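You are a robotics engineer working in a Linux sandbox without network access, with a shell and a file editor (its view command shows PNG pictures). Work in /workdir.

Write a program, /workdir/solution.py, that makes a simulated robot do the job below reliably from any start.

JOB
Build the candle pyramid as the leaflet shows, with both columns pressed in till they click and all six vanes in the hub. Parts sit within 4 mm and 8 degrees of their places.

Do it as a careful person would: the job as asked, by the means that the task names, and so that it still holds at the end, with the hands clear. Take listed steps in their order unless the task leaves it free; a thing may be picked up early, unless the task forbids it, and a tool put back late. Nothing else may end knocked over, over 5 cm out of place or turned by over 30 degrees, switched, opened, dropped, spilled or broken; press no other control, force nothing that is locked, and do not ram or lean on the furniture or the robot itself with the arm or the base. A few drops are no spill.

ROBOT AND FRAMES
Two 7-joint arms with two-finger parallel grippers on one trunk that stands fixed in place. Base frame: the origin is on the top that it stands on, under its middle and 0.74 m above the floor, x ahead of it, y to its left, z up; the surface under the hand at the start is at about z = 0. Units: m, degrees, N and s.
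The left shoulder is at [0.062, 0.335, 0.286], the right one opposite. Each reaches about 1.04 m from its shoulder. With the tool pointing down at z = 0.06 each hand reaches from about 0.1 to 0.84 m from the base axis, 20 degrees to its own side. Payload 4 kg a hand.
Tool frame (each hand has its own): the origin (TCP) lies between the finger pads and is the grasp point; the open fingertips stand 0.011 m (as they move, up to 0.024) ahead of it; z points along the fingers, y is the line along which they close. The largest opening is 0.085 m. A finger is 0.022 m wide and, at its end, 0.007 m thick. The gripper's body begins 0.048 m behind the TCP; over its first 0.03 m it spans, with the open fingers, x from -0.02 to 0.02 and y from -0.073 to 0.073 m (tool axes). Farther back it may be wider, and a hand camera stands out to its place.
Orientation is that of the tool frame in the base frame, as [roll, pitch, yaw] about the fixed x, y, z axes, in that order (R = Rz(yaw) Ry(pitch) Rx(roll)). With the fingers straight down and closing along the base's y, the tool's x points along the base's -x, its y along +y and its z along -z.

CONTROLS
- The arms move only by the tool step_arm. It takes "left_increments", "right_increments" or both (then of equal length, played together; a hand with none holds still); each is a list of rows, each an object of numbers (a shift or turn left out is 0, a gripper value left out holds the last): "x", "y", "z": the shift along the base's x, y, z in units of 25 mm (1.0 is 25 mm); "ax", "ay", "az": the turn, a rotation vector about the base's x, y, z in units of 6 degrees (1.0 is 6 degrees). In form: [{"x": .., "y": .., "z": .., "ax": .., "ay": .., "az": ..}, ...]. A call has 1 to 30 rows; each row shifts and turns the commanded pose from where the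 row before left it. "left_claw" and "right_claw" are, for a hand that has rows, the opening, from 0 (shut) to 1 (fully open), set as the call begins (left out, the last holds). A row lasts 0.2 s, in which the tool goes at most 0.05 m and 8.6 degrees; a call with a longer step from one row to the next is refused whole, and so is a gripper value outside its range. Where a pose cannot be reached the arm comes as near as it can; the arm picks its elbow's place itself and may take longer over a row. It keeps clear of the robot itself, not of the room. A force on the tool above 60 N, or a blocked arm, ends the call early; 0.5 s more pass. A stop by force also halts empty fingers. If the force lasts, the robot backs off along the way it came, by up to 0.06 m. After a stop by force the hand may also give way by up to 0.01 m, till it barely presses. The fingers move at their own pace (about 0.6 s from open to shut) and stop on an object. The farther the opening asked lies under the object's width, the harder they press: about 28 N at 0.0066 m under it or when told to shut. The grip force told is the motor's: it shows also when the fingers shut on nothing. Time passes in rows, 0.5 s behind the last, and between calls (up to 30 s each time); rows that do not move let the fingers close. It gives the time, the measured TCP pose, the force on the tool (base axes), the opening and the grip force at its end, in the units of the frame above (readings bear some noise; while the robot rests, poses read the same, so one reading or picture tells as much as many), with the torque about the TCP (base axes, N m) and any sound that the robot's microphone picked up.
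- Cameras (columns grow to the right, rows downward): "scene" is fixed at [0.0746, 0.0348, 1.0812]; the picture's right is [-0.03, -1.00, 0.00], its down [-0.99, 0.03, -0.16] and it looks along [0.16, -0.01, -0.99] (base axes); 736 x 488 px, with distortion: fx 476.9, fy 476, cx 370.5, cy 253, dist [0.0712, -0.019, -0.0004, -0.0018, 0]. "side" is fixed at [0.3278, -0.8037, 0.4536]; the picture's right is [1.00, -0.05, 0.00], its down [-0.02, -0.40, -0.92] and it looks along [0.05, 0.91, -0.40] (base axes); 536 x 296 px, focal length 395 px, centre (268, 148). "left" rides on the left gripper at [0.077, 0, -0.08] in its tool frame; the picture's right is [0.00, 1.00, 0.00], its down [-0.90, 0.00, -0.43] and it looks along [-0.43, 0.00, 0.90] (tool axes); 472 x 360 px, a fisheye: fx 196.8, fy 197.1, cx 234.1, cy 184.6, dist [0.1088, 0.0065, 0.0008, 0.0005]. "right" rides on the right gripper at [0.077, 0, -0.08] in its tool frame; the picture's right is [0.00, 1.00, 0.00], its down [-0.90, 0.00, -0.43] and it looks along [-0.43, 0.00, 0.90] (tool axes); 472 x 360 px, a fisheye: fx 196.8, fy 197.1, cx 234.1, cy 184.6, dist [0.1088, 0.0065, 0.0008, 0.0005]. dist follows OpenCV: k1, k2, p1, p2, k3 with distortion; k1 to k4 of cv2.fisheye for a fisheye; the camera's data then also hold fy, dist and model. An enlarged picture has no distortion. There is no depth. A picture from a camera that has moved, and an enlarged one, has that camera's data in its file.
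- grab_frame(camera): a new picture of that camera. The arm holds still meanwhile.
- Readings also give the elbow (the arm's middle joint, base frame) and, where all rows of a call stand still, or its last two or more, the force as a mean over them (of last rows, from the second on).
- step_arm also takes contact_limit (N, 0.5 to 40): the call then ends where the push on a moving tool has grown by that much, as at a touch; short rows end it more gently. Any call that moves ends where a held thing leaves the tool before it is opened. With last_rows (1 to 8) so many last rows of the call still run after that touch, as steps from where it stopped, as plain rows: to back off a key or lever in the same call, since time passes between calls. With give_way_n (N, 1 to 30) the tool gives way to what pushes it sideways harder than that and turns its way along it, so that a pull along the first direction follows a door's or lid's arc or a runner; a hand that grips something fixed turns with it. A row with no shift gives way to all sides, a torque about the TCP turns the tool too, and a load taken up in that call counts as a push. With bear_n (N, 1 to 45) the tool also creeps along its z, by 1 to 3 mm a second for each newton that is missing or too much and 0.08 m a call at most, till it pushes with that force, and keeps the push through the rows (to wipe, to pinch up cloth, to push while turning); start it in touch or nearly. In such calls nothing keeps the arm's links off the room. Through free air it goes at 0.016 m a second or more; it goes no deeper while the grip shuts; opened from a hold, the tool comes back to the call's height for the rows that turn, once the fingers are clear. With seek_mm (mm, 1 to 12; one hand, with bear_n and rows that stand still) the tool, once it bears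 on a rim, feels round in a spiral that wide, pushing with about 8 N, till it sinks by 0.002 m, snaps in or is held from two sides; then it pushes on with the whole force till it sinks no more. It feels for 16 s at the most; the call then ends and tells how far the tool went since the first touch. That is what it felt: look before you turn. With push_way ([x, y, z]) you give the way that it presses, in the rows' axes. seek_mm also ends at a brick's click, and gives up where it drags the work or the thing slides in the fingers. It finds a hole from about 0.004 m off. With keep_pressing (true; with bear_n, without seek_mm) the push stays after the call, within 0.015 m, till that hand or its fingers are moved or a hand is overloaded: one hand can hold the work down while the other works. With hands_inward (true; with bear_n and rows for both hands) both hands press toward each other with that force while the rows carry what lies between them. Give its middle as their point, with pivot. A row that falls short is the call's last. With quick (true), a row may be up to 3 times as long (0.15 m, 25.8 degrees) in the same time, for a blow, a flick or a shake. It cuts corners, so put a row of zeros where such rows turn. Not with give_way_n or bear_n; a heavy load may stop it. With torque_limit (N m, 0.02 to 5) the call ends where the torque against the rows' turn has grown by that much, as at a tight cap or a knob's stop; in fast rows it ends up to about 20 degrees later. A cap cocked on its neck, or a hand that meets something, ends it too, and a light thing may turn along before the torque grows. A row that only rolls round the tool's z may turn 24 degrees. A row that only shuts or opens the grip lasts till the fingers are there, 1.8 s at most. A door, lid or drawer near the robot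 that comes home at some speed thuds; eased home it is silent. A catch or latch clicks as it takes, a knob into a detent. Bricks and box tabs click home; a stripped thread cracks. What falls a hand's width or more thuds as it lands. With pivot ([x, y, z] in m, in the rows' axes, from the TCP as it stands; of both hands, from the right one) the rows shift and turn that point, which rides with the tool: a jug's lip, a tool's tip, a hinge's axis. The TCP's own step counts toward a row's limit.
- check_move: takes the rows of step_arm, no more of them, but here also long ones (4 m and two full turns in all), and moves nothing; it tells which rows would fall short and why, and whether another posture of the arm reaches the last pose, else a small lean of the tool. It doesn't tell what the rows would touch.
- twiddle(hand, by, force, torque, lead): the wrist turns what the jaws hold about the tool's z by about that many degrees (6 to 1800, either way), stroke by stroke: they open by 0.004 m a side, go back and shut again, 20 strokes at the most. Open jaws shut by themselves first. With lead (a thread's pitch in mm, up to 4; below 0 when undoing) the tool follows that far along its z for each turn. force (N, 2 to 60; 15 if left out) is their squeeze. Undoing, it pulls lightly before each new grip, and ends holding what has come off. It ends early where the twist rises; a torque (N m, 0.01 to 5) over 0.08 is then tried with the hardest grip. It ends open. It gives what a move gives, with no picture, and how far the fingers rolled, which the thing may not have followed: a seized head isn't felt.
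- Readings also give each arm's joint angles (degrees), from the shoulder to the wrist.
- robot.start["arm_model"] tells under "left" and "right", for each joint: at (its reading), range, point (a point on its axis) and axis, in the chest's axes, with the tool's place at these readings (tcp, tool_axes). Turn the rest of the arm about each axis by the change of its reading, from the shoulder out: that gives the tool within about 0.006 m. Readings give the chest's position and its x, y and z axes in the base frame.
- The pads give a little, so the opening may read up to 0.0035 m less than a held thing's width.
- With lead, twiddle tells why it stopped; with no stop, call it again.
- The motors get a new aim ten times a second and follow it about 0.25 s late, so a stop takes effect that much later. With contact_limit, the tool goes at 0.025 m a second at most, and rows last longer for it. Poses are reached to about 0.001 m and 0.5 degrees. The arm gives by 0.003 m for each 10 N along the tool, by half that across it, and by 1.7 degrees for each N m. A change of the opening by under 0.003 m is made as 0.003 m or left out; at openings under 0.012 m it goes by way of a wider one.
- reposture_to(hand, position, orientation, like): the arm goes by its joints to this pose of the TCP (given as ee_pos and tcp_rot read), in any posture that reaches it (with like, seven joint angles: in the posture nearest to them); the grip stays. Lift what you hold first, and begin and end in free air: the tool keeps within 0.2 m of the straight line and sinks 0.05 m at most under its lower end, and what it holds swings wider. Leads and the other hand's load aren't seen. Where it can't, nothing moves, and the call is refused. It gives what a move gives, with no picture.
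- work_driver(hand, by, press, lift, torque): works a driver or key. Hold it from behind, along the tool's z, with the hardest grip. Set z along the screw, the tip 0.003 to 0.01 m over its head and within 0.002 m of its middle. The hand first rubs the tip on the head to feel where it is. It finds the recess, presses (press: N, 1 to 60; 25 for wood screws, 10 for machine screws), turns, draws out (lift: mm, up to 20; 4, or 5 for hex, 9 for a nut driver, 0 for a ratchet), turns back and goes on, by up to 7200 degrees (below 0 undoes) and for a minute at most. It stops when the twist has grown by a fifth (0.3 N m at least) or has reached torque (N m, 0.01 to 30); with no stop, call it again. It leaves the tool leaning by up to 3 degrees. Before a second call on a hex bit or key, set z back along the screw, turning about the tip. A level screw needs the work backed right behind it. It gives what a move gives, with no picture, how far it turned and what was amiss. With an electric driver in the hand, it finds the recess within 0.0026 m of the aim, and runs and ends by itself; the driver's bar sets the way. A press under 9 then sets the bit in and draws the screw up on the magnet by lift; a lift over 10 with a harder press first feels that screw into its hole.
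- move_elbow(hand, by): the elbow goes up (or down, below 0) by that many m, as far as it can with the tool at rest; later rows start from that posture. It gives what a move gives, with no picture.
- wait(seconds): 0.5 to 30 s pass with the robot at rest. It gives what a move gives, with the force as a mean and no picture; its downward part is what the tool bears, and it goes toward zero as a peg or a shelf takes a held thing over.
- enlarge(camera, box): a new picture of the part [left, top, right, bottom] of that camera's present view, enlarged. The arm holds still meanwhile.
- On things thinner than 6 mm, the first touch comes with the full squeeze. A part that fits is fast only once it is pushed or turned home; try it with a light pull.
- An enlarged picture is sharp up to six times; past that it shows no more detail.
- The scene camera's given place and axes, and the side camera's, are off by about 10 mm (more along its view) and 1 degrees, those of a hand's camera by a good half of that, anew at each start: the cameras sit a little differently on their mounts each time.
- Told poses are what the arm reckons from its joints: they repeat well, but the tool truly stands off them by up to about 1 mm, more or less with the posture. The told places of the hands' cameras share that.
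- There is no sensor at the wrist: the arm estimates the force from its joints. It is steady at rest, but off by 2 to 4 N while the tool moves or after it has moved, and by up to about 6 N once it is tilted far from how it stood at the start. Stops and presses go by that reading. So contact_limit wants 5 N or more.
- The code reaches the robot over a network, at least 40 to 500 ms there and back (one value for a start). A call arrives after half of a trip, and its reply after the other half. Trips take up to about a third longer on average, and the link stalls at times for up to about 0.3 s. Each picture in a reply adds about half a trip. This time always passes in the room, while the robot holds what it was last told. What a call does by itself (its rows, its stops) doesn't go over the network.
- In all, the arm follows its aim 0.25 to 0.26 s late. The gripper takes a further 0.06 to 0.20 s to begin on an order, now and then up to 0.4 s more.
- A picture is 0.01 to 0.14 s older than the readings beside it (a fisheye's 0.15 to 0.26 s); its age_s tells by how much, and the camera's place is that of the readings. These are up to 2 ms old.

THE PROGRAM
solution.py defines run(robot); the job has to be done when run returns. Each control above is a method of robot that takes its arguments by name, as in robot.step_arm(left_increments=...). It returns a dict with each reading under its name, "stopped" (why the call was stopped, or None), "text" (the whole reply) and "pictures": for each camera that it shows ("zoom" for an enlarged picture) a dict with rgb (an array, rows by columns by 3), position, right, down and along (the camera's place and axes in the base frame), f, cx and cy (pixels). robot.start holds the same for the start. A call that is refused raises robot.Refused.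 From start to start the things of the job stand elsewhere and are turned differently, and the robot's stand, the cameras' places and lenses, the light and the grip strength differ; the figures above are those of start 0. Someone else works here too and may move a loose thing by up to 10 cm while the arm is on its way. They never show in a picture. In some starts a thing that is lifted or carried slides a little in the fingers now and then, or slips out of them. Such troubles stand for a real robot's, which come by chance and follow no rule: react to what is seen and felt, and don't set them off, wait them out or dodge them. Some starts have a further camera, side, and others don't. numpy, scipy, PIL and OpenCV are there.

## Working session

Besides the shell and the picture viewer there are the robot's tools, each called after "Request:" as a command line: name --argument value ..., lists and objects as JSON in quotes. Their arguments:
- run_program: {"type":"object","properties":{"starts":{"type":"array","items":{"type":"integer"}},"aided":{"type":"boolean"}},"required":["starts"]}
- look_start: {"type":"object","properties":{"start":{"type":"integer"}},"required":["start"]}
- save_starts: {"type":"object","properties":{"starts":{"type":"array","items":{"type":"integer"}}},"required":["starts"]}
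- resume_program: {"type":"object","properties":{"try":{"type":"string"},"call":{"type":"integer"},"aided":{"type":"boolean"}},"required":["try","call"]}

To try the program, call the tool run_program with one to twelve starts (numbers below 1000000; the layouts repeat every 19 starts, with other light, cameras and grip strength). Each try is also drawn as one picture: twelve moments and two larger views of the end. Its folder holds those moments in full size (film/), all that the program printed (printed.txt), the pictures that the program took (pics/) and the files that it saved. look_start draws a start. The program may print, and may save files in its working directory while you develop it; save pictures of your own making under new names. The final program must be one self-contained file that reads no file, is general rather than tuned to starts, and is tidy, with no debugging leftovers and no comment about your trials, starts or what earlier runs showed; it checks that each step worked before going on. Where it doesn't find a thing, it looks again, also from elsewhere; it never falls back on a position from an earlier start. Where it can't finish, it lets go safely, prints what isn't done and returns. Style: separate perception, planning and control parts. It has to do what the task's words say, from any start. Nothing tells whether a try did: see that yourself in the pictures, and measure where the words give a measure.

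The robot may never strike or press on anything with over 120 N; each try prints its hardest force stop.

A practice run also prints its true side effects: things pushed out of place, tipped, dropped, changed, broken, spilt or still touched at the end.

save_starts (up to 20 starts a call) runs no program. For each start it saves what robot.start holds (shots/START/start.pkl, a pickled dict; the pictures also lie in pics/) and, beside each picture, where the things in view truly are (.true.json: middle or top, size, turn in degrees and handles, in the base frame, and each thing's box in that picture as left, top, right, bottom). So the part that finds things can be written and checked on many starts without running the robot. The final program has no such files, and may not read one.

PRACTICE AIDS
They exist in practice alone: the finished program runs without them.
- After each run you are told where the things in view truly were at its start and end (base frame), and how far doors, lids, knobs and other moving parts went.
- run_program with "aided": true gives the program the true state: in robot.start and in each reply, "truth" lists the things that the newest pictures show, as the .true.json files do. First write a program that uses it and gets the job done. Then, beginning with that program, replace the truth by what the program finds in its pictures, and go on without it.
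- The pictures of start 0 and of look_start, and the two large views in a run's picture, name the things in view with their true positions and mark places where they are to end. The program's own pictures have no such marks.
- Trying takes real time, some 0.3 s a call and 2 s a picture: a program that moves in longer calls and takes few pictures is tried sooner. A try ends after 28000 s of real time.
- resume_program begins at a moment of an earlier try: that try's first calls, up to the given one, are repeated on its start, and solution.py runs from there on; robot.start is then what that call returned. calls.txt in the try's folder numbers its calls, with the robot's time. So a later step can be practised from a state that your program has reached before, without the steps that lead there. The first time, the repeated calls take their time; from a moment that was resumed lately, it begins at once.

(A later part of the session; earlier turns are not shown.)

```bash
cd /workdir; cat src/k_scout.py; cat src/l_fitter.py
```

```text
# ======================================================================================================================
# Control 2: taking pictures to keep track of the things
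# ======================================================================================================================

BOARDS = ("base", "holder", "rack")
OVERVIEWS = (("left", 0.25, 90), ("right", 0.85, -90), ("left", 0.35, 0), ("right", 0.78, 0), ("left", 0.5, 170),
             ("right", 0.65, -170))
ROUND_VIEWS = (("left", 115, 22), ("right", -115, 22), ("left", 55, 45), ("right", -55, 45))


class Scout:
    """Finds the things, and measures them from close by."""

    def __init__(self, rig, room, mover):
        self.rig, self.room, self.mover, self.mats = rig, room, mover, {}

    def _overview(self, turned_by):
        """Pictures of the whole work top from both hands."""
        pictures = []
        for hand, from_left, side in OVERVIEWS:
            if self.mover.aim(hand, self.room.spot(0.42, from_left), views_about(side + turned_by, 74, 0.46)):
                pictures += [self.rig.picture(hand, [x, y, x + 150, y + 125]) for x in (90, 228) for y in (0, 110)]
        if {picture.hand for picture in pictures} != set(HANDS):
            raise Setback("the cameras found no view of the work top")
        return pictures

    def _views_of(self, place, radius, views):
        """Pictures of what lies round a place, from some (hand, heading, elevation, distance)."""
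        pictures = []
        for hand, *view in views:
            if norm((self.rig.tool(other_hand(hand))[:3, 3] - place) * [1, 1, 0.5]) < 0.2:
                self.mover.park(other_hand(hand))
            if self.mover.aim(hand, place, views_about(*view)):
                pictures.append(self.rig.picture_of(hand, place[None], radius))
        return pictures

    def _bounds(self):
        return self.room.spot(0.79, 1.25), self.room.spot(-0.03, -0.04)

    def first_survey(self, turned_by):
        """Finds the boards, calibrates the cameras on them, and then finds the parts, the walls and the clutter."""
        rig, room, pictures = self.rig, self.room, self._overview(turned_by)
        self.mats = {hand: mat_colour([p for p in pictures if p.hand == hand]) for hand in HANDS}
        volume = Volume(pictures, self.mats, *self._bounds(), top=0.025)
        guesses = {kind: proposals[0][1] for kind in BOARDS if (proposals := volume.propose(kind, 3))}
        close = "base" in guesses and self._views_of(guesses["base"][:3, 3], 0.15, [
            (hand, side + turned_by, 55, 0.44) for hand, side in (("right", -110), ("right", -10), ("left", 110), ("left", 10))])
        if not close:
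            raise Setback("the base wasn't seen")
        pictures += close
        for views_of_base in (close[-1:], close):
            boards = [examine(kind, guess, views_of_base if kind == "base" else pictures, self.mats, (), (14, 14, 0.2),
                              (0.1, 0.1, 5)) for kind, guess in guesses.items()]
            lenses, offsets, support = calibrate(pictures, boards)
            guesses = {board.kind: board.pose for board in boards}
        if support < 0.6:
            raise Setback("the cameras couldn't be calibrated")
        rig.lenses, rig.offsets = {hand: lens.value for hand, lens in lenses.items()}, offsets
        for board in boards:
            if board.score > 0.5:
                room.enter(board)
        volume = Volume(pictures, self.mats, *self._bounds())
        self._find_lost(volume, pictures)
        room.walls = walls_round(volume.mat())
        feet = [(MAST, np.eye(4)), *((PILLAR, pose(arm.shoulder * [1, 1, 0])) for arm in rig.arms.values())]
        room.clutter = volume.clutter(room.blockers() + feet, room.walls)

    def _find_lost(self, volume, pictures):
        room = self.room
        wanted = collections.Counter(thing.kind for thing in room.lost)
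        for found in find_parts(volume, pictures, self.mats, wanted, room.things, room.lost):
            room.sweep(room.enter(found))

    def _update(self, pictures, low, high):
        """Checks the loose things in a box against some pictures, and looks there for the lost ones."""
        room = self.room
        for thing in (t for t in room.things if t.state == LOOSE):
            if (low[:2] < thing.middle[:2]).all() and (thing.middle[:2] < high[:2]).all():
                seen = examine(thing.kind, thing.pose, pictures, self.mats, room.blockers(thing), (3, 3, 1), 2, spun=True)
                if seen.score > 0.5:
                    room.move(thing, polish(seen, pictures, self.mats, room.blockers(thing)).pose)
                elif seen.score > 0:
                    room.lose(thing)
        self._find_lost(Volume(pictures, self.mats, low, high), pictures)

    def survey(self, turned_by=0.0):
        self._update(self._overview(turned_by), *self._bounds())

    def search(self, place, turned_by=0.0):
        """Looks for lost things round a place on the top."""
        place = place * [1, 1, 0]
        hand = min(HANDS, key=lambda h: abs(norm(self.rig.arms[h].shoulder[:2] - place[:2]) - 0.35))
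        pictures = self._views_of(place, 0.17, [(hand, side + turned_by, 66, 0.42) for side in (-120, 0, 120)])
        if len(pictures) > 1:
            self._update(pictures, place - 0.16, place + 0.16)

    def confirm(self, hand, part):
        """Measures a part anew from a hand that hovers over it; whether it was there.

        A part that has been missed before, and then found there again, needn't show as well.
        """
        shape, picture = part.shape, self.rig.picture_of(hand, part.corners, 0.012, shift=(0.2, 0.2, 5))
        place = Unknown(part.pose @ pose(shape.middle), (2, 2, 0.7), (1.5, 1.5, 6))
        sighting = Sighting(picture, shape, [place, pose(-shape.middle)], self.room.blockers(part))
        part.score = fit([sighting], [place, picture.wobble], 0.01) * min(1.0, 0.5 + colour_support([sighting], self.mats))
        if part.score < max(0.4, 0.65 - 0.13 * part.misses):
            part.misses += 1
            return False
        self.room.move(part, place.value @ pose(-shape.middle))
        return True

    def watch(self, hand, part, stage, used=()):
        """Puts the free hand's camera where it sees how a part meets its seat; whether that could be done.

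        It keeps away from the places of the eyes that have been used.
        """
        rig, watcher, mouths = self.rig, other_hand(hand), stage.mouths()
        shown = [(thing.shape, thing.pose) for thing in (part, *stage.guides)]
        scene = mouths, rig.camera(hand)[:3, 3], used, shown, self.room.blockers(part, *stage.guides) + rig.cover(watcher)[1:]
        views, present = watch_views(self.mover.within_reach(watcher), *scene), carry(inverse(rig.camera(watcher)), mouths.mean(0))
        if views and norm(present) < 0.36 and angle_between(present, turn(X, 16) @ Z) < 14:
            if watch_cost(rig.camera(watcher)[:3, 3], *scene) < 25 + min(view[3] for view in views):
                return True
        return self.mover.aim(watcher, mouths.mean(0), views)

    def measure(self, part, chain, stage, places, hands, reach, guesses):
        """Fits a part, placed by a chain, together with its seat to new pictures; the first hand is the one that works.

        The guesses are further values to try for the chain's unknown.
        Gives the support of the part, of the seat's guides, and of these with all that carries them.
        """
        points = np.vstack([stage.mouths(), carry(part.pose, MOUTHS.get(part.kind, np.zeros((1, 3))) * MM)])
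        pictures = [self.rig.picture_of(hand, points, 0.03, shift=shift, twist=twist)
                    for hand, shift, twist in zip(hands, (0.3, 0.8), (0.05, 0.15))]
        own = [Sighting(picture, part.shape, chain, self.room.blockers(part)) for picture in pictures]
        place, = (link for link in chain if isinstance(link, Unknown))
        fit_from([place.value, *guesses], own, place)
        supports = places.fit(self.room, stage.guides, pictures, reach, own, [place], part)
        return support_of(own), *supports

    def inspect(self, seats, turned_by=0.0):
        """Looks at the pyramid from all round, and books in some seats just the parts that are seen in them."""
        room, (base,) = self.room, self.room.all("base")
        pictures = self._views_of(carry(base.pose, 0.11 * Z), 0.135, [
            (hand, side + turned_by, elevation, 0.36) for hand, side, elevation in ROUND_VIEWS])
        if len(pictures) < 2:
            raise Setback("the cameras found no views of the pyramid")
        if Places([base]).fit(room, [base], pictures, 0.008)[0] < SEEN:
            room.lose(base)
            raise Setback("the pyramid isn't where it was")
        for carrier in (thing for thing in room.all("turntable", "hub") if thing.state == FITTED):
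            self._inspect_spin(carrier, pictures)
        for seat in seats:
            if all(guide is base or guide.state == FITTED for guide in seat.stages[0].guides):
                self._inspect_seat(seat, pictures)

    def _inspect_spin(self, carrier, pictures):
        """Finds how a part that can spin is turned, by its own edges and those of the parts in its holes."""
        room = self.room
        riders = [thing for thing in room.things if thing.carrier is carrier and thing.kind != "hub"]
        room.move(carrier, carrier.pose @ spin(best_turn(carrier, riders, pictures, room.blockers(carrier, *riders))))
        places = Places([carrier])
        riding = [Sighting(picture, rider.shape, [*places.chain(carrier), inverse(carrier.pose) @ rider.pose],
                           room.blockers(rider)) for rider in riders for picture in pictures]
        places.fit(room, [carrier], pictures, 0.002, riding)

    def _inspect_seat(self, seat, pictures):
        room, booked = self.room, seat.part
        near = [part for part in room.all(*seat.kinds) if part.state == LOST
                or part.state == LOOSE and norm(part.pose[:3, 3] - seat.pose[:3, 3]) < 0.015]
        for part in [booked] if booked else sorted(near, key=lambda p: p.state == LOST):
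            place = Unknown(part.pose if booked else seat.nearest(seat.pose if part.pose is None else part.pose), 2, (3, 3, 4))
            sightings = [Sighting(picture, part.shape, [place], room.blockers(part)) for picture in pictures]
            part.score = fit(sightings, [place], 0.003) * min(1.0, 0.4 + colour_support(sightings, self.mats))
            height = seat.height_of(place.value, 1.8 if booked else 1.0)
            if sum(len(s.points) for s in sightings) < 40:
                return
            if height is not None and part.score > (0.3 if booked else 0.55):
                room.move(part, place.value)
                seat.book(part)
                seat.pushes_due = int(height > 2.2 * MM or (part.kind == "column" and not booked))
                return
        if booked:
            room.lose(booked)


# ======================================================================================================================
# Control 3: taking a part and fitting it
# ======================================================================================================================

class Fitter:
    """One hand's work with one part, as a plan has it. The grip is the part's pose in the tool's frame.

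    A push is how far the arm aims past where the part stops it; it gives about 2.5 N for each millimetre.
    """

    GENTLE_PUSH, FIRM_PUSHES, HARD_PUSHES = 0.003, (0.004, 0.008), (0.008, 0.013, 0.018)
    SLIPS = [step for size in (1, -1, 2, -2)
             for step in (pose(0.004 * size * Z), pose(0.004 * size * X), pose(rot=turn(Y, 10 * size)))]

    def __init__(self, scout, plan):
        self.rig, self.room, self.mover, self.scout = scout.rig, scout.room, scout.mover, scout
        self.plan, self.hand, self.part, self.grip = plan, plan.hand, plan.part, plan.grip
        self.origin, self.watchers, self.places, self.clicks = None, [plan.hand], Places([]), self.rig.clicks

    @property
    def tool(self):
        return self.rig.tool(self.hand)

    @property
    def holds(self):
        return abs(self.rig.opening(self.hand) - self.plan.grasp.width) < 0.0042

    @property
    def clicked(self):
        return self.rig.clicks > self.clicks

    def _follow(self):
        """Keeps the part's pose with the hand, as long as it is in the fingers."""
        self.room.move(self.part, self.tool @ self.grip)
        if not self.holds:
            raise Setback(f"the {self.part.kind} isn't in the fingers")
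        self.mover.loads[self.hand] = carry(self.grip, thinned(self.part.shape.skin, 0.003))

    def _approach(self, opening, twist=0.0):
        """Hovers over the part in a posture that can twist it, looks at it again and brings the fingers just short of it."""
        rig, hand, part, plan = self.rig, self.hand, self.part, self.plan
        path = pick_path(part, part.pose @ plan.tool)
        if not self.mover.go(hand, [path[0], *twist_path(part, plan.tool, twist)], opening):
            raise Setback(f"the {hand} hand found no way to the {part.kind}")
        rig.set_fingers(hand, opening)
        for _ in range(3):
            if not self.scout.confirm(hand, part):
                if part.state == FITTED:
                    break
                self.room.lose(part)
                raise Setback(f"the {part.kind} isn't where it was")
            planned, path = path, pick_path(part, part.pose @ plan.tool)
            rig.settle(hand, path[0], within=2 * MM)
            if norm(planned[-1][:3, 3] - path[-1][:3, 3]) < 0.003:
                break
        if all(rig.glide(hand, [path[2]], 0.005, contact_limit=limit) for limit in (9, 12)):
            rig.glide(hand, [path[0]], 0.01)
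            if part.state == LOOSE:
                self.room.lose(part)
            raise Setback(f"the fingers met something on their way to the {part.kind}")
        return path

    def _grasp(self, twist=0.0):
        path = self._approach(self.plan.opening, twist)
        self.rig.settle(self.hand, path[-1], 0.003, 0.8 * MM)
        self.rig.set_fingers(self.hand, 0)

    def twist(self, angle):
        """Turns a part that can spin in its seat."""
        rig, hand, part = self.rig, self.hand, self.part
        self._grasp(angle)
        if self.holds:
            rig.glide(hand, [part.pose @ spin(angle) @ inverse(part.pose) @ rig.aims[hand]], 0.012)
            self.room.move(part, part.pose @ spin(angle))
        self._draw_off()

    def pick(self):
        self._grasp()
        if not self.holds:
            self.let_go(on_mat=True)
            raise Setback(f"the fingers missed the {self.part.kind}")
        self.part.state, self.part.unreached, self.origin = HELD, 0, self.tool @ self.grip
        self._follow()
        self.rig.glide(self.hand, [shifted(self.tool, 0.03 * Z)], 0.006)
        self._follow()

    def _measure(self, stage, reach):
        """Measures how the part lies in the fingers and where its seat is; gives the supports as Scout.measure does."""
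        self._follow()
        pads = pose((fingertip(self.plan.grasp.width) - 0.006) * Z)
        slip = Unknown(pads, (2, 0.3, 2), (3 if self.part.kind in SPINS else 1, 5, 1.5))
        chain = [self.tool, slip, inverse(pads) @ self.grip]
        guesses = [self.plan.grip @ inverse(self.grip) @ pads, *(pads @ step for step in self.SLIPS)]
        supports = self.scout.measure(self.part, chain, stage, self.places, self.watchers, reach, guesses)
        if supports[0] > SEEN:
            self.grip = slip.value @ inverse(pads) @ self.grip
        self._follow()
        return supports

    def _tool_at(self, stage, height):
        """The tool's pose when the part stands that high over its seat."""
        return stage.nearest(self.part.pose) @ pose(height * Z) @ inverse(self.grip)

    def _lookout(self, stage):
        return lookout(self.part.kind, self._tool_at(stage, stage.depth + 0.07))

    def _height(self, stage):
        """How high the held part stands over its seat."""
        self._follow()
        return carry(inverse(stage.pose), self.part.pose[:3, 3])[2]

    def bring(self, seats):
        """Takes the held part over the best of some seats, and gives that seat; None if it can't be taken there."""
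        hand, planner = self.hand, self.mover.planner()
        landings = planner.ranked(hand, planner.landings(seats, self.grip, self.plan.grasp.release))
        for _, (seat, goal) in itertools.islice(landings, 0, 9, 2):
            path = seat_path(seat, goal, self.grip)
            if self.mover.go(hand, [lookout(self.part.kind, path[0]), path[0], path[-1]]):
                return seat
        return None

    def _watch(self, stage, used=()):
        hand = self.hand
        self.watchers = [hand, other_hand(hand)][:1 + self.scout.watch(hand, self.part, stage, used)]
        self.mover.claims[hand] = []

    def _line_up(self, stage, used):
        """Brings the part just over the mouth of its seat, by what both cameras see; whether they saw it well."""
        rig, hand = self.rig, self.hand
        rig.settle(hand, self._tool_at(stage, stage.depth + 0.012), within=2 * MM)
        self._follow()
        self.mover.claims[hand] = [self._tool_at(stage, 0), self._lookout(stage)]
        self._watch(stage, used)
        for look, reach in enumerate((0.006, 0.002, 0.002, 0.002)):
            if min(self._measure(stage, reach)) < SEEN:
                return False
            goal = self._tool_at(stage, stage.depth + 0.003)
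            miss = goal[:3, 3] - rig.aims[hand][:3, 3]
            rig.settle(hand, goal, 0.004, 1.5 * MM)
            if look and norm(miss[:2]) < 0.9 * MM:
                break
        return True

    def _enter(self, stage):
        """Dips the part into the mouth of its seat; where that fails, looks from elsewhere, and later tries beside it."""
        rig, hand, used, unseen = self.rig, self.hand, [], 0
        for aside in (*np.zeros((3, 3)), *ring(1.2 * MM, 5)[[0, 2, 4, 1, 3]]):
            if self._line_up(stage, used[:2]):
                over, under = (shifted(self._tool_at(stage, stage.depth + height), aside) for height in (0.002, -0.0035))
                rig.glide(hand, [over], 0.002)
                rig.press(hand, under)
                if self._height(stage) < stage.depth - 1.5 * MM:
                    return
                rig.glide(hand, [shifted(over, 0.01 * Z)], 0.004)
            elif (unseen := unseen + 1) == 3:
                raise Setback(f"the {self.part.kind} and its seat weren't seen well")
            used.append(rig.camera(other_hand(hand))[:3, 3])
            if not stage.firm:
                self._look_down(stage)
        raise Setback(f"the {self.part.kind} didn't go in")

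    def _look_down(self, stage):
        """Measures part and seat afresh from well above."""
        self.rig.settle(self.hand, self._lookout(stage), within=2 * MM)
        self.places = Places(stage.guides)
        if not any(self._measure(stage, reach)[2] > SEEN for reach in (0.012, 0.003)):
            raise Setback("the pyramid isn't where it was")

    def _sink(self, stage, push):
        """Aims straight down, past the seat by some push; how far the part has stayed over it."""
        self.rig.press(self.hand, shifted(self.rig.aims[self.hand], -(self._height(stage) + push) * stage.pose[:3, 2]))
        return self._height(stage)

    def insert(self, seat):
        """Puts the part in, a little at a time so that it can't be forced, and presses it home."""
        self._follow()
        self._look_down(seat.stages[0])
        for stage in seat.stages:
            self._enter(stage)
            while (height := self._height(stage)) > 0.002:
                if self._sink(stage, min(0.0, 0.004 - height)) > height - 0.8 * MM:
                    break
        self._sink(seat, self.GENTLE_PUSH - max(0.0, self._height(seat) - 0.002))
        for push in self.HARD_PUSHES if self.plan.grasp is PIN_GRASP and self._height(seat) < 0.005 else ():
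            if not self.clicked:
                self._sink(seat, push - self._height(seat))

    def push_home(self):
        """Presses with shut fingers on a part that is in its seat but not home, harder each time."""
        rig, hand, part, seat = self.rig, self.hand, self.part, self.part.seat
        path = self._approach(0.0)
        rig.settle(hand, backed(path[-1], 0.002), 0.003)
        home = (seat.nearest(part.pose) @ self.plan.tool)[2, 3]
        for push in self.HARD_PUSHES if part.kind in ("column", "knob", "hub") else self.FIRM_PUSHES:
            rig.press(hand, shifted(rig.aims[hand], -(min(self.tool[2, 3] - home, 0.003) + push) * Z))
            if self.clicked or (part.kind != "column" and self.tool[2, 3] < home + 0.3 * MM):
                break
        rig.glide(hand, [path[0]], 0.008)
        if self.clicked:
            self.room.move(part, seat.nearest(part.pose))
        self._watch(seat)

    def set_down(self, spot):
        """Lowers the part onto the mat."""
        self._follow()
        self._measure(spot, 0.008)
        self.rig.settle(self.hand, self._tool_at(spot, 0) @ pose(self.tool[2, :3] * 0.012), within=2 * MM)
        self.rig.glide(self.hand, [self._tool_at(spot, 0)], 0.002, contact_limit=8)

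    def _draw_off(self, backward=0.0):
        """Opens the fingers and draws them back by some distance, and then up till they are clear of the part."""
        rig, hand = self.rig, self.hand
        rig.set_fingers(hand, max(self.plan.grasp.release, rig.opening(hand) + 0.004))
        back = backed(self.tool, backward)
        tips = carry(back, gripper_shape(rig.opening(hand)).corners)[:, 2].min()
        rig.glide(hand, [back, shifted(back, max(0.01, self.part.corners[:, 2].max() + 0.02 - tips) * Z)], 0.008)

    def let_go(self, on_mat=False):
        self.mover.loads[self.hand], self.part.state = None, LOOSE if self.holds else LOST
        self._draw_off(0.02 * on_mat)

    def check(self, seat):
        """Looks whether the part sits in its seat, books it there if it does, and gives its height over the seat."""
        part, place = self.part, Unknown(self.part.pose, 1.5, (3, 3, 4))
        guesses = [shifted(seat.nearest(part.pose), height * Z) for height in (0, 0.004)]
        support, *_ = self.scout.measure(part, [place], seat, Places(seat.guides), self.watchers, 0.004, guesses)
        height = seat.height_of(place.value)
        if support < SEEN or height is None:
            self.room.lose(part)
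            raise Setback(f"the {part.kind} wasn't seen in its seat")
        self.room.move(part, place.value)
        seat.book(part)
        return height

    def back_out(self):
        """Frees the hand after a setback: what it still holds goes onto a clearing, or back where it was."""
        rig, hand, part = self.rig, self.hand, self.part
        self.mover.claims[hand] = []
        if part.state != HELD:
            return
        try:
            if rig.opening(hand) > 0.002:
                self.plan.grasp = replace(self.plan.grasp, width=rig.opening(hand))
                self._follow()
                planner = self.mover.planner()
                spots = [spot for rest in RANKED_RESTS[part.kind][0] for spot in planner.spots(part.kind, rest, planner.sites)]
                spot = self.bring(spots) or self.bring([Spot(part.kind, self.origin)])
                if spot:
                    self.set_down(spot)
                else:
                    rig.glide(hand, [shifted(self.tool, -part.corners[:, 2].min() * Z)], 0.004, contact_limit=6)
        finally:
            self.room.move(part, self.tool @ self.grip)
            self.let_go(on_mat=part.corners[:, 2].min() < 3 * MM)
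            self.room.lose(part)
```

```bash
cd /workdir; cat src/m_job.py; cat dev/trace.py dev/devbase.py
```

```text
# ======================================================================================================================
# The job
# ======================================================================================================================

class Job:
    """Goes through the leaflet's steps, and sees to it that a setback is made good."""

    PATIENCE, MOST_ROUNDS = 10, 120
    TURNS = (0, 30, -30, 15, -15, 45, -45)

    def __init__(self, robot):
        self.rig = Rig(robot)
        self.room = Room(find_walls(robot.start["pictures"]["scene"]))
        self.mover = Mover(self.rig, self.room)
        self.scout = Scout(self.rig, self.room, self.mover)
        self.steps, self.turns = leaflet_steps(self.room), itertools.cycle(self.TURNS)
        self.seats = [seat for seats in self.steps for seat in seats]
        self.sought, self.doubtful, self.inspected_at = set(), False, None

    def open_seats(self):
        """The empty seats of the first step that has any."""
        return next(filter(None, ([seat for seat in seats if seat.part is None] for seats in self.steps)), [])

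    @contextlib.contextmanager
    def working(self, plan):
        """A fitter for a plan; after a setback its hand is freed, and the plan is liked less."""
        fitter, part = Fitter(self.scout, plan), plan.part
        tried = [part, (part, plan.hand), (part, plan.hand, plan.grasp)]
        try:
            yield fitter
        except Setback:
            self.mover.failures.update(tried)
            part.unreached += fitter.origin is None
            self.doubtful |= norm(fitter.tool[:2, 3] - self.seats[0].carrier.pose[:2, 3]) < 0.13
            self.sought.discard(part)
            fitter.back_out()
            raise

    def choose(self, seats, most_moves=5):
        """A plan for one of the parts that belong in some seats: to fit it, or else to put it down better.

        Lying parts need more room and go first, and before all the vanes that the wheel is going to overhang.
        """
        def distance(part):
            return norm(part.pose[:2, 3] - seats[0].carrier.pose[:2, 3])

        parts = [part for part in self.room.all(*seats[0].kinds) if part.state == LOOSE]
        parts.sort(key=lambda part: (self.mover.failures[part] // 2, lean(part.pose) < 20, distance(part)))
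        urgent = [part for part in parts if part.kind == "vane" and distance(part) < 0.24 and self.mover.failures[part] < 2]
        planner = functools.cache(self.mover.planner)
        plans = (planner(part).plan(part, seats, moves) for group in (urgent, parts) for moves in range(1, most_moves + 1)
                 for part in group if moves > 1 or part.unreached < 3)
        return next(filter(None, plans), None)

    def present(self, seats):
        """Turns the turntable till one of some seats on it stands well clear of both columns; gives that seat."""
        turntable, options = seats[0].carrier, []
        home, columns = turntable.pose, heading(turntable.carrier.pose[:3, 0])
        for side in (columns + 90, columns - 90):
            angle, seat = min(((wrap(side - heading(s.pose[:3, 3] - home[:3, 3])), s) for s in seats), key=lambda e: abs(e[0]))
            angle *= abs(angle) > 12
            self.room.move(turntable, home @ spin(angle))
            plan = self.choose([seat], 1)
            self.room.move(turntable, home)
            options.append(((plan.cost if plan else 1000) + 25 * bool(angle) + 0.1 * abs(angle), angle, seat))
        _, angle, seat = min(options, key=lambda option: option[0])
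        plan = angle and self.mover.planner(turntable).touch(turntable, SHAFT_GRASP, angle)
        if plan:
            with self.working(plan) as fitter:
                fitter.twist(angle)
        return seat

    def fit_one(self, seats):
        """Brings a part to one of some seats, or to where it can be taken better."""
        if "tree" in seats[0].kinds:
            seats = [self.present(seats)]
        plan = self.choose(seats)
        if plan is None:
            self.sought.clear()
            self.doubtful = True
            for part in self.room.kit:
                part.unreached = 0
            self.scout.survey(next(self.turns))
            raise Setback(f"no {' or '.join(seats[0].kinds)} could be taken")
        with self.working(plan) as fitter:
            fitter.pick()
            seat = fitter.bring([plan.seat] if isinstance(plan.seat, Spot) else seats)
            if seat is None:
                raise Setback(f"the {plan.part.kind} can't be brought to its place as it is held")
            if isinstance(seat, Spot):
                fitter.set_down(seat)
                fitter.let_go(on_mat=True)
                self.scout.search(plan.part.middle)
            else:
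                fitter.insert(seat)
                fitter.let_go()
                proud = fitter.check(seat) > 1.3 * MM
                seat.pushes_due = 2 * (not fitter.clicked if plan.part.kind == "column" else proud)

    def push_home(self, seat):
        seat.pushes_due -= 1
        part = seat.part
        plan = part.kind in THUMBS and self.mover.planner(part).touch(part, THUMBS[part.kind])
        if plan:
            with self.working(plan) as fitter:
                fitter.push_home()
                if fitter.check(seat) < 2 * MM and (fitter.clicked or part.kind != "column"):
                    seat.pushes_due = 0

    def seek(self):
        """Looks for the things that are newly lost: where they were last, and then all over the top."""
        new, turned_by = [thing for thing in self.room.lost if thing not in self.sought], next(self.turns)
        self.sought.update(new)
        for thing in new:
            if thing.state == LOST and thing.pose is not None:
                self.scout.search(thing.middle, turned_by)
        if any(thing.state == LOST for thing in new):
            self.scout.survey(turned_by)
        self.sought.intersection_update(self.room.lost)
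        self.doubtful |= any(thing.state == LOST and thing.pose is not None for thing in new)

    def advance(self):
        """Does the next thing that is to be done; whether all is done.

        The pyramid is inspected after a setback near it, before the bar shuts it, and at the end.
        """
        seats, (base,) = self.open_seats(), self.room.all("base")
        milestone = "end" if not seats else "bar" if "bar" in seats[0].kinds else None
        proud = [seat for seat in self.seats if seat.part and seat.pushes_due]
        if base.state == LOST:
            self.sought.discard(base)
            self.seek()
            if base.state == LOST:
                raise Setback("the base wasn't found")
        elif self.doubtful or (milestone and not proud and self.inspected_at != milestone):
            self.scout.inspect(self.seats, next(self.turns) / 2)
            self.doubtful, self.inspected_at = False, milestone
        elif not self.sought.issuperset(self.room.lost):
            self.seek()
        elif proud:
            self.push_home(proud[0])
        elif seats:
            self.inspected_at = None if milestone != "bar" else milestone
            self.fit_one(seats)
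        else:
            return True
        return False

    def build(self):
        """Works till all is done, or till too many setbacks come in a row."""
        surveyed, setbacks, most_fitted = False, 0, 0
        for _ in range(self.MOST_ROUNDS):
            try:
                if not surveyed:
                    self.scout.first_survey(next(self.turns))
                    surveyed = True
                elif self.advance():
                    return
            except Setback as setback:
                print(f"Setback: {setback}.")
                setbacks += 1
            fitted = sum(seat.part is not None for seat in self.seats)
            if fitted > most_fitted:
                setbacks, most_fitted = 0, fitted
            if setbacks >= self.PATIENCE:
                return

    def finish(self):
        """Takes both hands away, and tells what isn't done."""
        for hand in HANDS:
            with contextlib.suppress(Setback):
                self.mover.park(hand)
        missing = collections.Counter(" or ".join(seat.kinds) for seat in self.seats if seat.part is None)
        print("Not fitted: " + ", ".join(f"{count} {kind}" for kind, count in missing.items()) if missing
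              else "The pyramid is built.")


def run(robot):
    job = Job(robot)
    job.build()
    job.finish()
import copy, os
def mm(v): return (np.asarray(v)*1e3).round(1)
def wrapm(cls,name,after=None,before=None):
    f=getattr(cls,name)
    def g(self,*a,**k):
        c=before(self,*a,**k) if before else None
        r=f(self,*a,**k)
        if after: after(self,r,c,*a,**k)
        return r
    setattr(cls,name,g)
VERB=[2]
def T(rig): return 't%.0f c%d'%(rig.readings['t'],CALLS[0])
CPU=[0]
def a_plan(s,r,c,scout,p):
    print('\nPLAN',T(s.rig),p.part.kind,mm(p.part.middle),'lean %.0f'%lean(p.part.pose),p.hand,type(p.seat).__name__,'cost %.0f/%.0f'%(p.grasp.cost,p.cost),'tilt %.0f side %.0f'%(180-lean(p.part.pose@p.tool),heading((p.part.pose@p.tool)[:3,0])),'cpu %.0f'%time.process_time())
wrapm(Fitter,'__init__',a_plan)
wrapm(Scout,'confirm',lambda s,r,c,h,p:print(' confirm %.2f'%p.score,mm(p.middle-c[0]),'%.1f'%np.degrees(norm(difference(c[1],p.pose)[3:])),'pic',len(LOG)-1),lambda s,h,p:(TAG.__setitem__(0,'confirm'),p.middle,p.pose)[1:])
def a_meas(s,r,c,part,chain,stage,places,hands,reach,*a):
    P=through(chain)
    print(' meas',''.join(h[0] for h in hands),'sup %.2f %.2f %.2f'%r,'part',dd(c[0],P).round(1),'guide',dd(c[1],stage.pose).round(1),'off',mm(P[:3,3]-stage.pose[:3,3]),'%.1f'%np.degrees(norm(difference(stage.nearest(P),P)[3:])),'pic',len(LOG)-len(hands))
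    G=Places.under(stage.guides)
    for p in LOG[-len(hands):]: p['shown']=[(part.kind,P)]+[(g.kind,g.pose) for g in G]; p['others']=[(t.kind,t.pose) for t in s.room.things if t is not part and t not in G]; p['before']=c[0]
wrapm(Scout,'measure',a_meas,lambda s,part,chain,stage,*a:(TAG.__setitem__(0,'meas'),through(chain),stage.pose)[1:])
def a_insp(s,r,c,seats,*a):
    print('INSPECT',T(s.rig),'pics',c,'..',len(LOG)-1,'cpu %.0f'%time.process_time())
    for p in LOG[c:]: p['shown']=[(t.kind,t.pose) for t in s.room.things if t.lineage[0].kind=='base']; p['others']=[(t.kind,t.pose) for t in s.room.things if t.lineage[0].kind!='base']
    for q in seats:
        if q.part: print('   ',q.part.kind,dd(q.nearest(q.part.pose),q.part.pose).round(1),'%.2f'%q.part.score,q.pushes_due or '')
wrapm(Scout,'inspect',a_insp,lambda s,*a:(TAG.__setitem__(0,'inspect'),len(LOG))[1])
wrapm(Room,'lose',None,lambda s,t:print(' LOSE',t.kind,t.state,mm(t.middle)))
def a_watch(s,r,c,hand,part,stage,*a):
    d=s.rig.camera(other_hand(hand))[:3,3]-stage.mouths().mean(0); print(' watch',r,T(s.rig),'side %.0f (own %.0f) elev %.0f dist %.2f cpu %.1f'%(heading(d),heading(s.rig.tool(hand)[:3,0]),90-angle_between(d,Z),norm(d),time.process_time()-c))
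wrapm(Scout,'watch',a_watch,lambda s,*a:time.process_time())
wrapm(Fitter,'pick',lambda s,r,c:print(' picked',T(s.rig),'opening',mm(s.rig.opening(s.hand))))
def a_press(s,r,c,hand,goal): print('  press',T(s),'asked',mm(goal[2,3]-c[2,3]),'got',mm(s.tool(hand)[:3,3]-c[:3,3]),'F',s.force(hand))
wrapm(Rig,'press',a_press,lambda s,hand,goal:s.tool(hand))
wrapm(Fitter,'_enter',lambda s,r,c,st:print(' entered',T(s.rig),'off',mm(s.part.pose[:3,3]-st.pose[:3,3])))
wrapm(Fitter,'insert',lambda s,r,c,st:print(' inserted',T(s.rig),'clicked',s.clicked,'off',mm(s.part.pose[:3,3]-st.pose[:3,3]),'F',s.rig.force(s.hand)))
wrapm(Mover,'park',lambda s,r,c,h,*a:print(' park',h,r,T(s.rig)))
def a_glide(s,r,c,hand,stops,step=.04,*a,**k):
    if VERB[0]>2 and stops and step<.02: print('    glide',mm(stops[-1][:3,3]-c[:3,3]),'miss',mm(s.tool(hand)[:3,3]-stops[-1][:3,3]),'%.2f'%np.degrees(norm(difference(stops[-1],s.tool(hand))[3:])),'F',s.force(hand))
wrapm(Rig,'glide',a_glide,lambda s,hand,*a,**k:s.tool(hand))
def a_survey(s,r,c,*a):
    print('SURVEY',T(s.rig),'lost',[t.kind for t in s.room.kit if t.state==LOST],' '.join('%s%.0f'%(t.kind[:2],100*t.score) for t in s.room.things),'cpu %.0f'%time.process_time())
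for n in('first_survey','survey','search'): wrapm(Scout,n,a_survey,lambda s,*a:TAG.__setitem__(0,'survey'))
def state(job):
    """the world model, for resuming"""
    pack=lambda t:None if t is None else job.room.kit.index(t)
    return dict(kit=[(t.pose,t.score,t.state,None) for t in job.room.kit],walls=job.room.walls,clutter=job.room.clutter,lenses=job.rig.lenses,offsets=job.rig.offsets,mats=job.scout.mats,seats=[[pack(s.part) for s in g] for g in job.steps],readings={k:v for k,v in job.rig.readings.items() if k!='pictures'},call=CALLS[0])
def restore(job,S):
    kit=job.room.kit
    for t,(p,sc,st,c) in zip(kit,S['kit']): t.pose,t.score,t.state=p,sc,st
    job.room.walls,job.room.clutter,job.rig.lenses,job.rig.offsets,job.scout.mats=S['walls'],S['clutter'],S['lenses'],S['offsets'],S['mats']
    for g,ps in zip(job.steps,S['seats']):
        for s,p in zip(g,ps):
            if p is not None: s.book(kit[p])
    CALLS[0]=S['call']; job.rig.aims={h:job.rig.tool(h) for h in HANDS}
def b_fit(s,*a):
    os.makedirs('st',exist_ok=True); S=state(s); S['clutter']=S['clutter'].astype(np.float32); pickle.dump(S,open('st/%d.pkl'%CALLS[0],'wb')); flush()
def flush():
    os.makedirs('lg',exist_ok=True)
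    for i,p in enumerate(LOG):
        if p is not None: pickle.dump(p,open('lg/%d.pkl'%i,'wb')); LOG[i]=None
wrapm(Job,'advance',None,b_fit)
RESUME=None
if os.path.exists('/workdir/dev/resume.txt'): RESUME=open('/workdir/dev/resume.txt').read().split()
_run=run
def run(robot):
    t0=time.time()
    try:
        if RESUME:
            S=pickle.load(open(f'/workdir/runs/{RESUME[0]}/st/{RESUME[1]}.pkl','rb')); robot.start={**S['readings'],**robot.start}
            globals()['find_walls']=lambda d:S['walls']; robot.start['pictures']={'scene':None}
            Scout.first_survey=lambda s,*a:None
            _init=Job.__init__
            def init(s,r): _init(s,r); restore(s,S)
            Job.__init__=init
        _run(robot)
    except Exception: print(traceback.format_exc())
    flush(); print('END real %.0f cpu %.0f calls %d'%(time.time()-t0,time.process_time(),CALLS[0]))
import pickle, time, json, traceback
np.set_printoptions(precision=3,suppress=True,linewidth=220)
LOG=[]; CALLS=[0]
_call=Rig.call
def call(self,name,**a):
    CALLS[0]+=1
    r=_call(self,name,**a)
    ex=[l for l in r['text'].split('\n') if l and not l.startswith(('left_','right_','t:','chest','left joints','right joints','stops so far','head pan'))]
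    if name!='enlarge' and (ex or r['stopped']): print('  >> call',CALLS[0],name,'t=%.0f'%self.readings['t'],r['stopped'],ex)
    if name=='enlarge':
        p=dict(r['pictures']['zoom']); p['rgb']=cv2.imencode('.png',p['rgb'])[1]
        p.update(hand=a['camera'],box=a['box'],T={h:self.tool(h) for h in HANDS},q={h:self.joints(h) for h in HANDS},opening={h:self.opening(h) for h in HANDS},t=self.readings['t'],call=CALLS[0],lens=self.lenses[a['camera']],offsets=dict(self.offsets),tag=TAG[0])
        LOG.append(p)
    return r
Rig.call=call
TAG=['']
def dd(a,b): return (difference(a,b)*[1e3,1e3,1e3,57.3,57.3,57.3]).round(2)
_out=[None]
def print(*a,**k):
    if _out[0] is None: _out[0]=open('dev.txt','w')
    _out[0].write(' '.join(str(x) for x in a)+'\n'); _out[0].flush()
```

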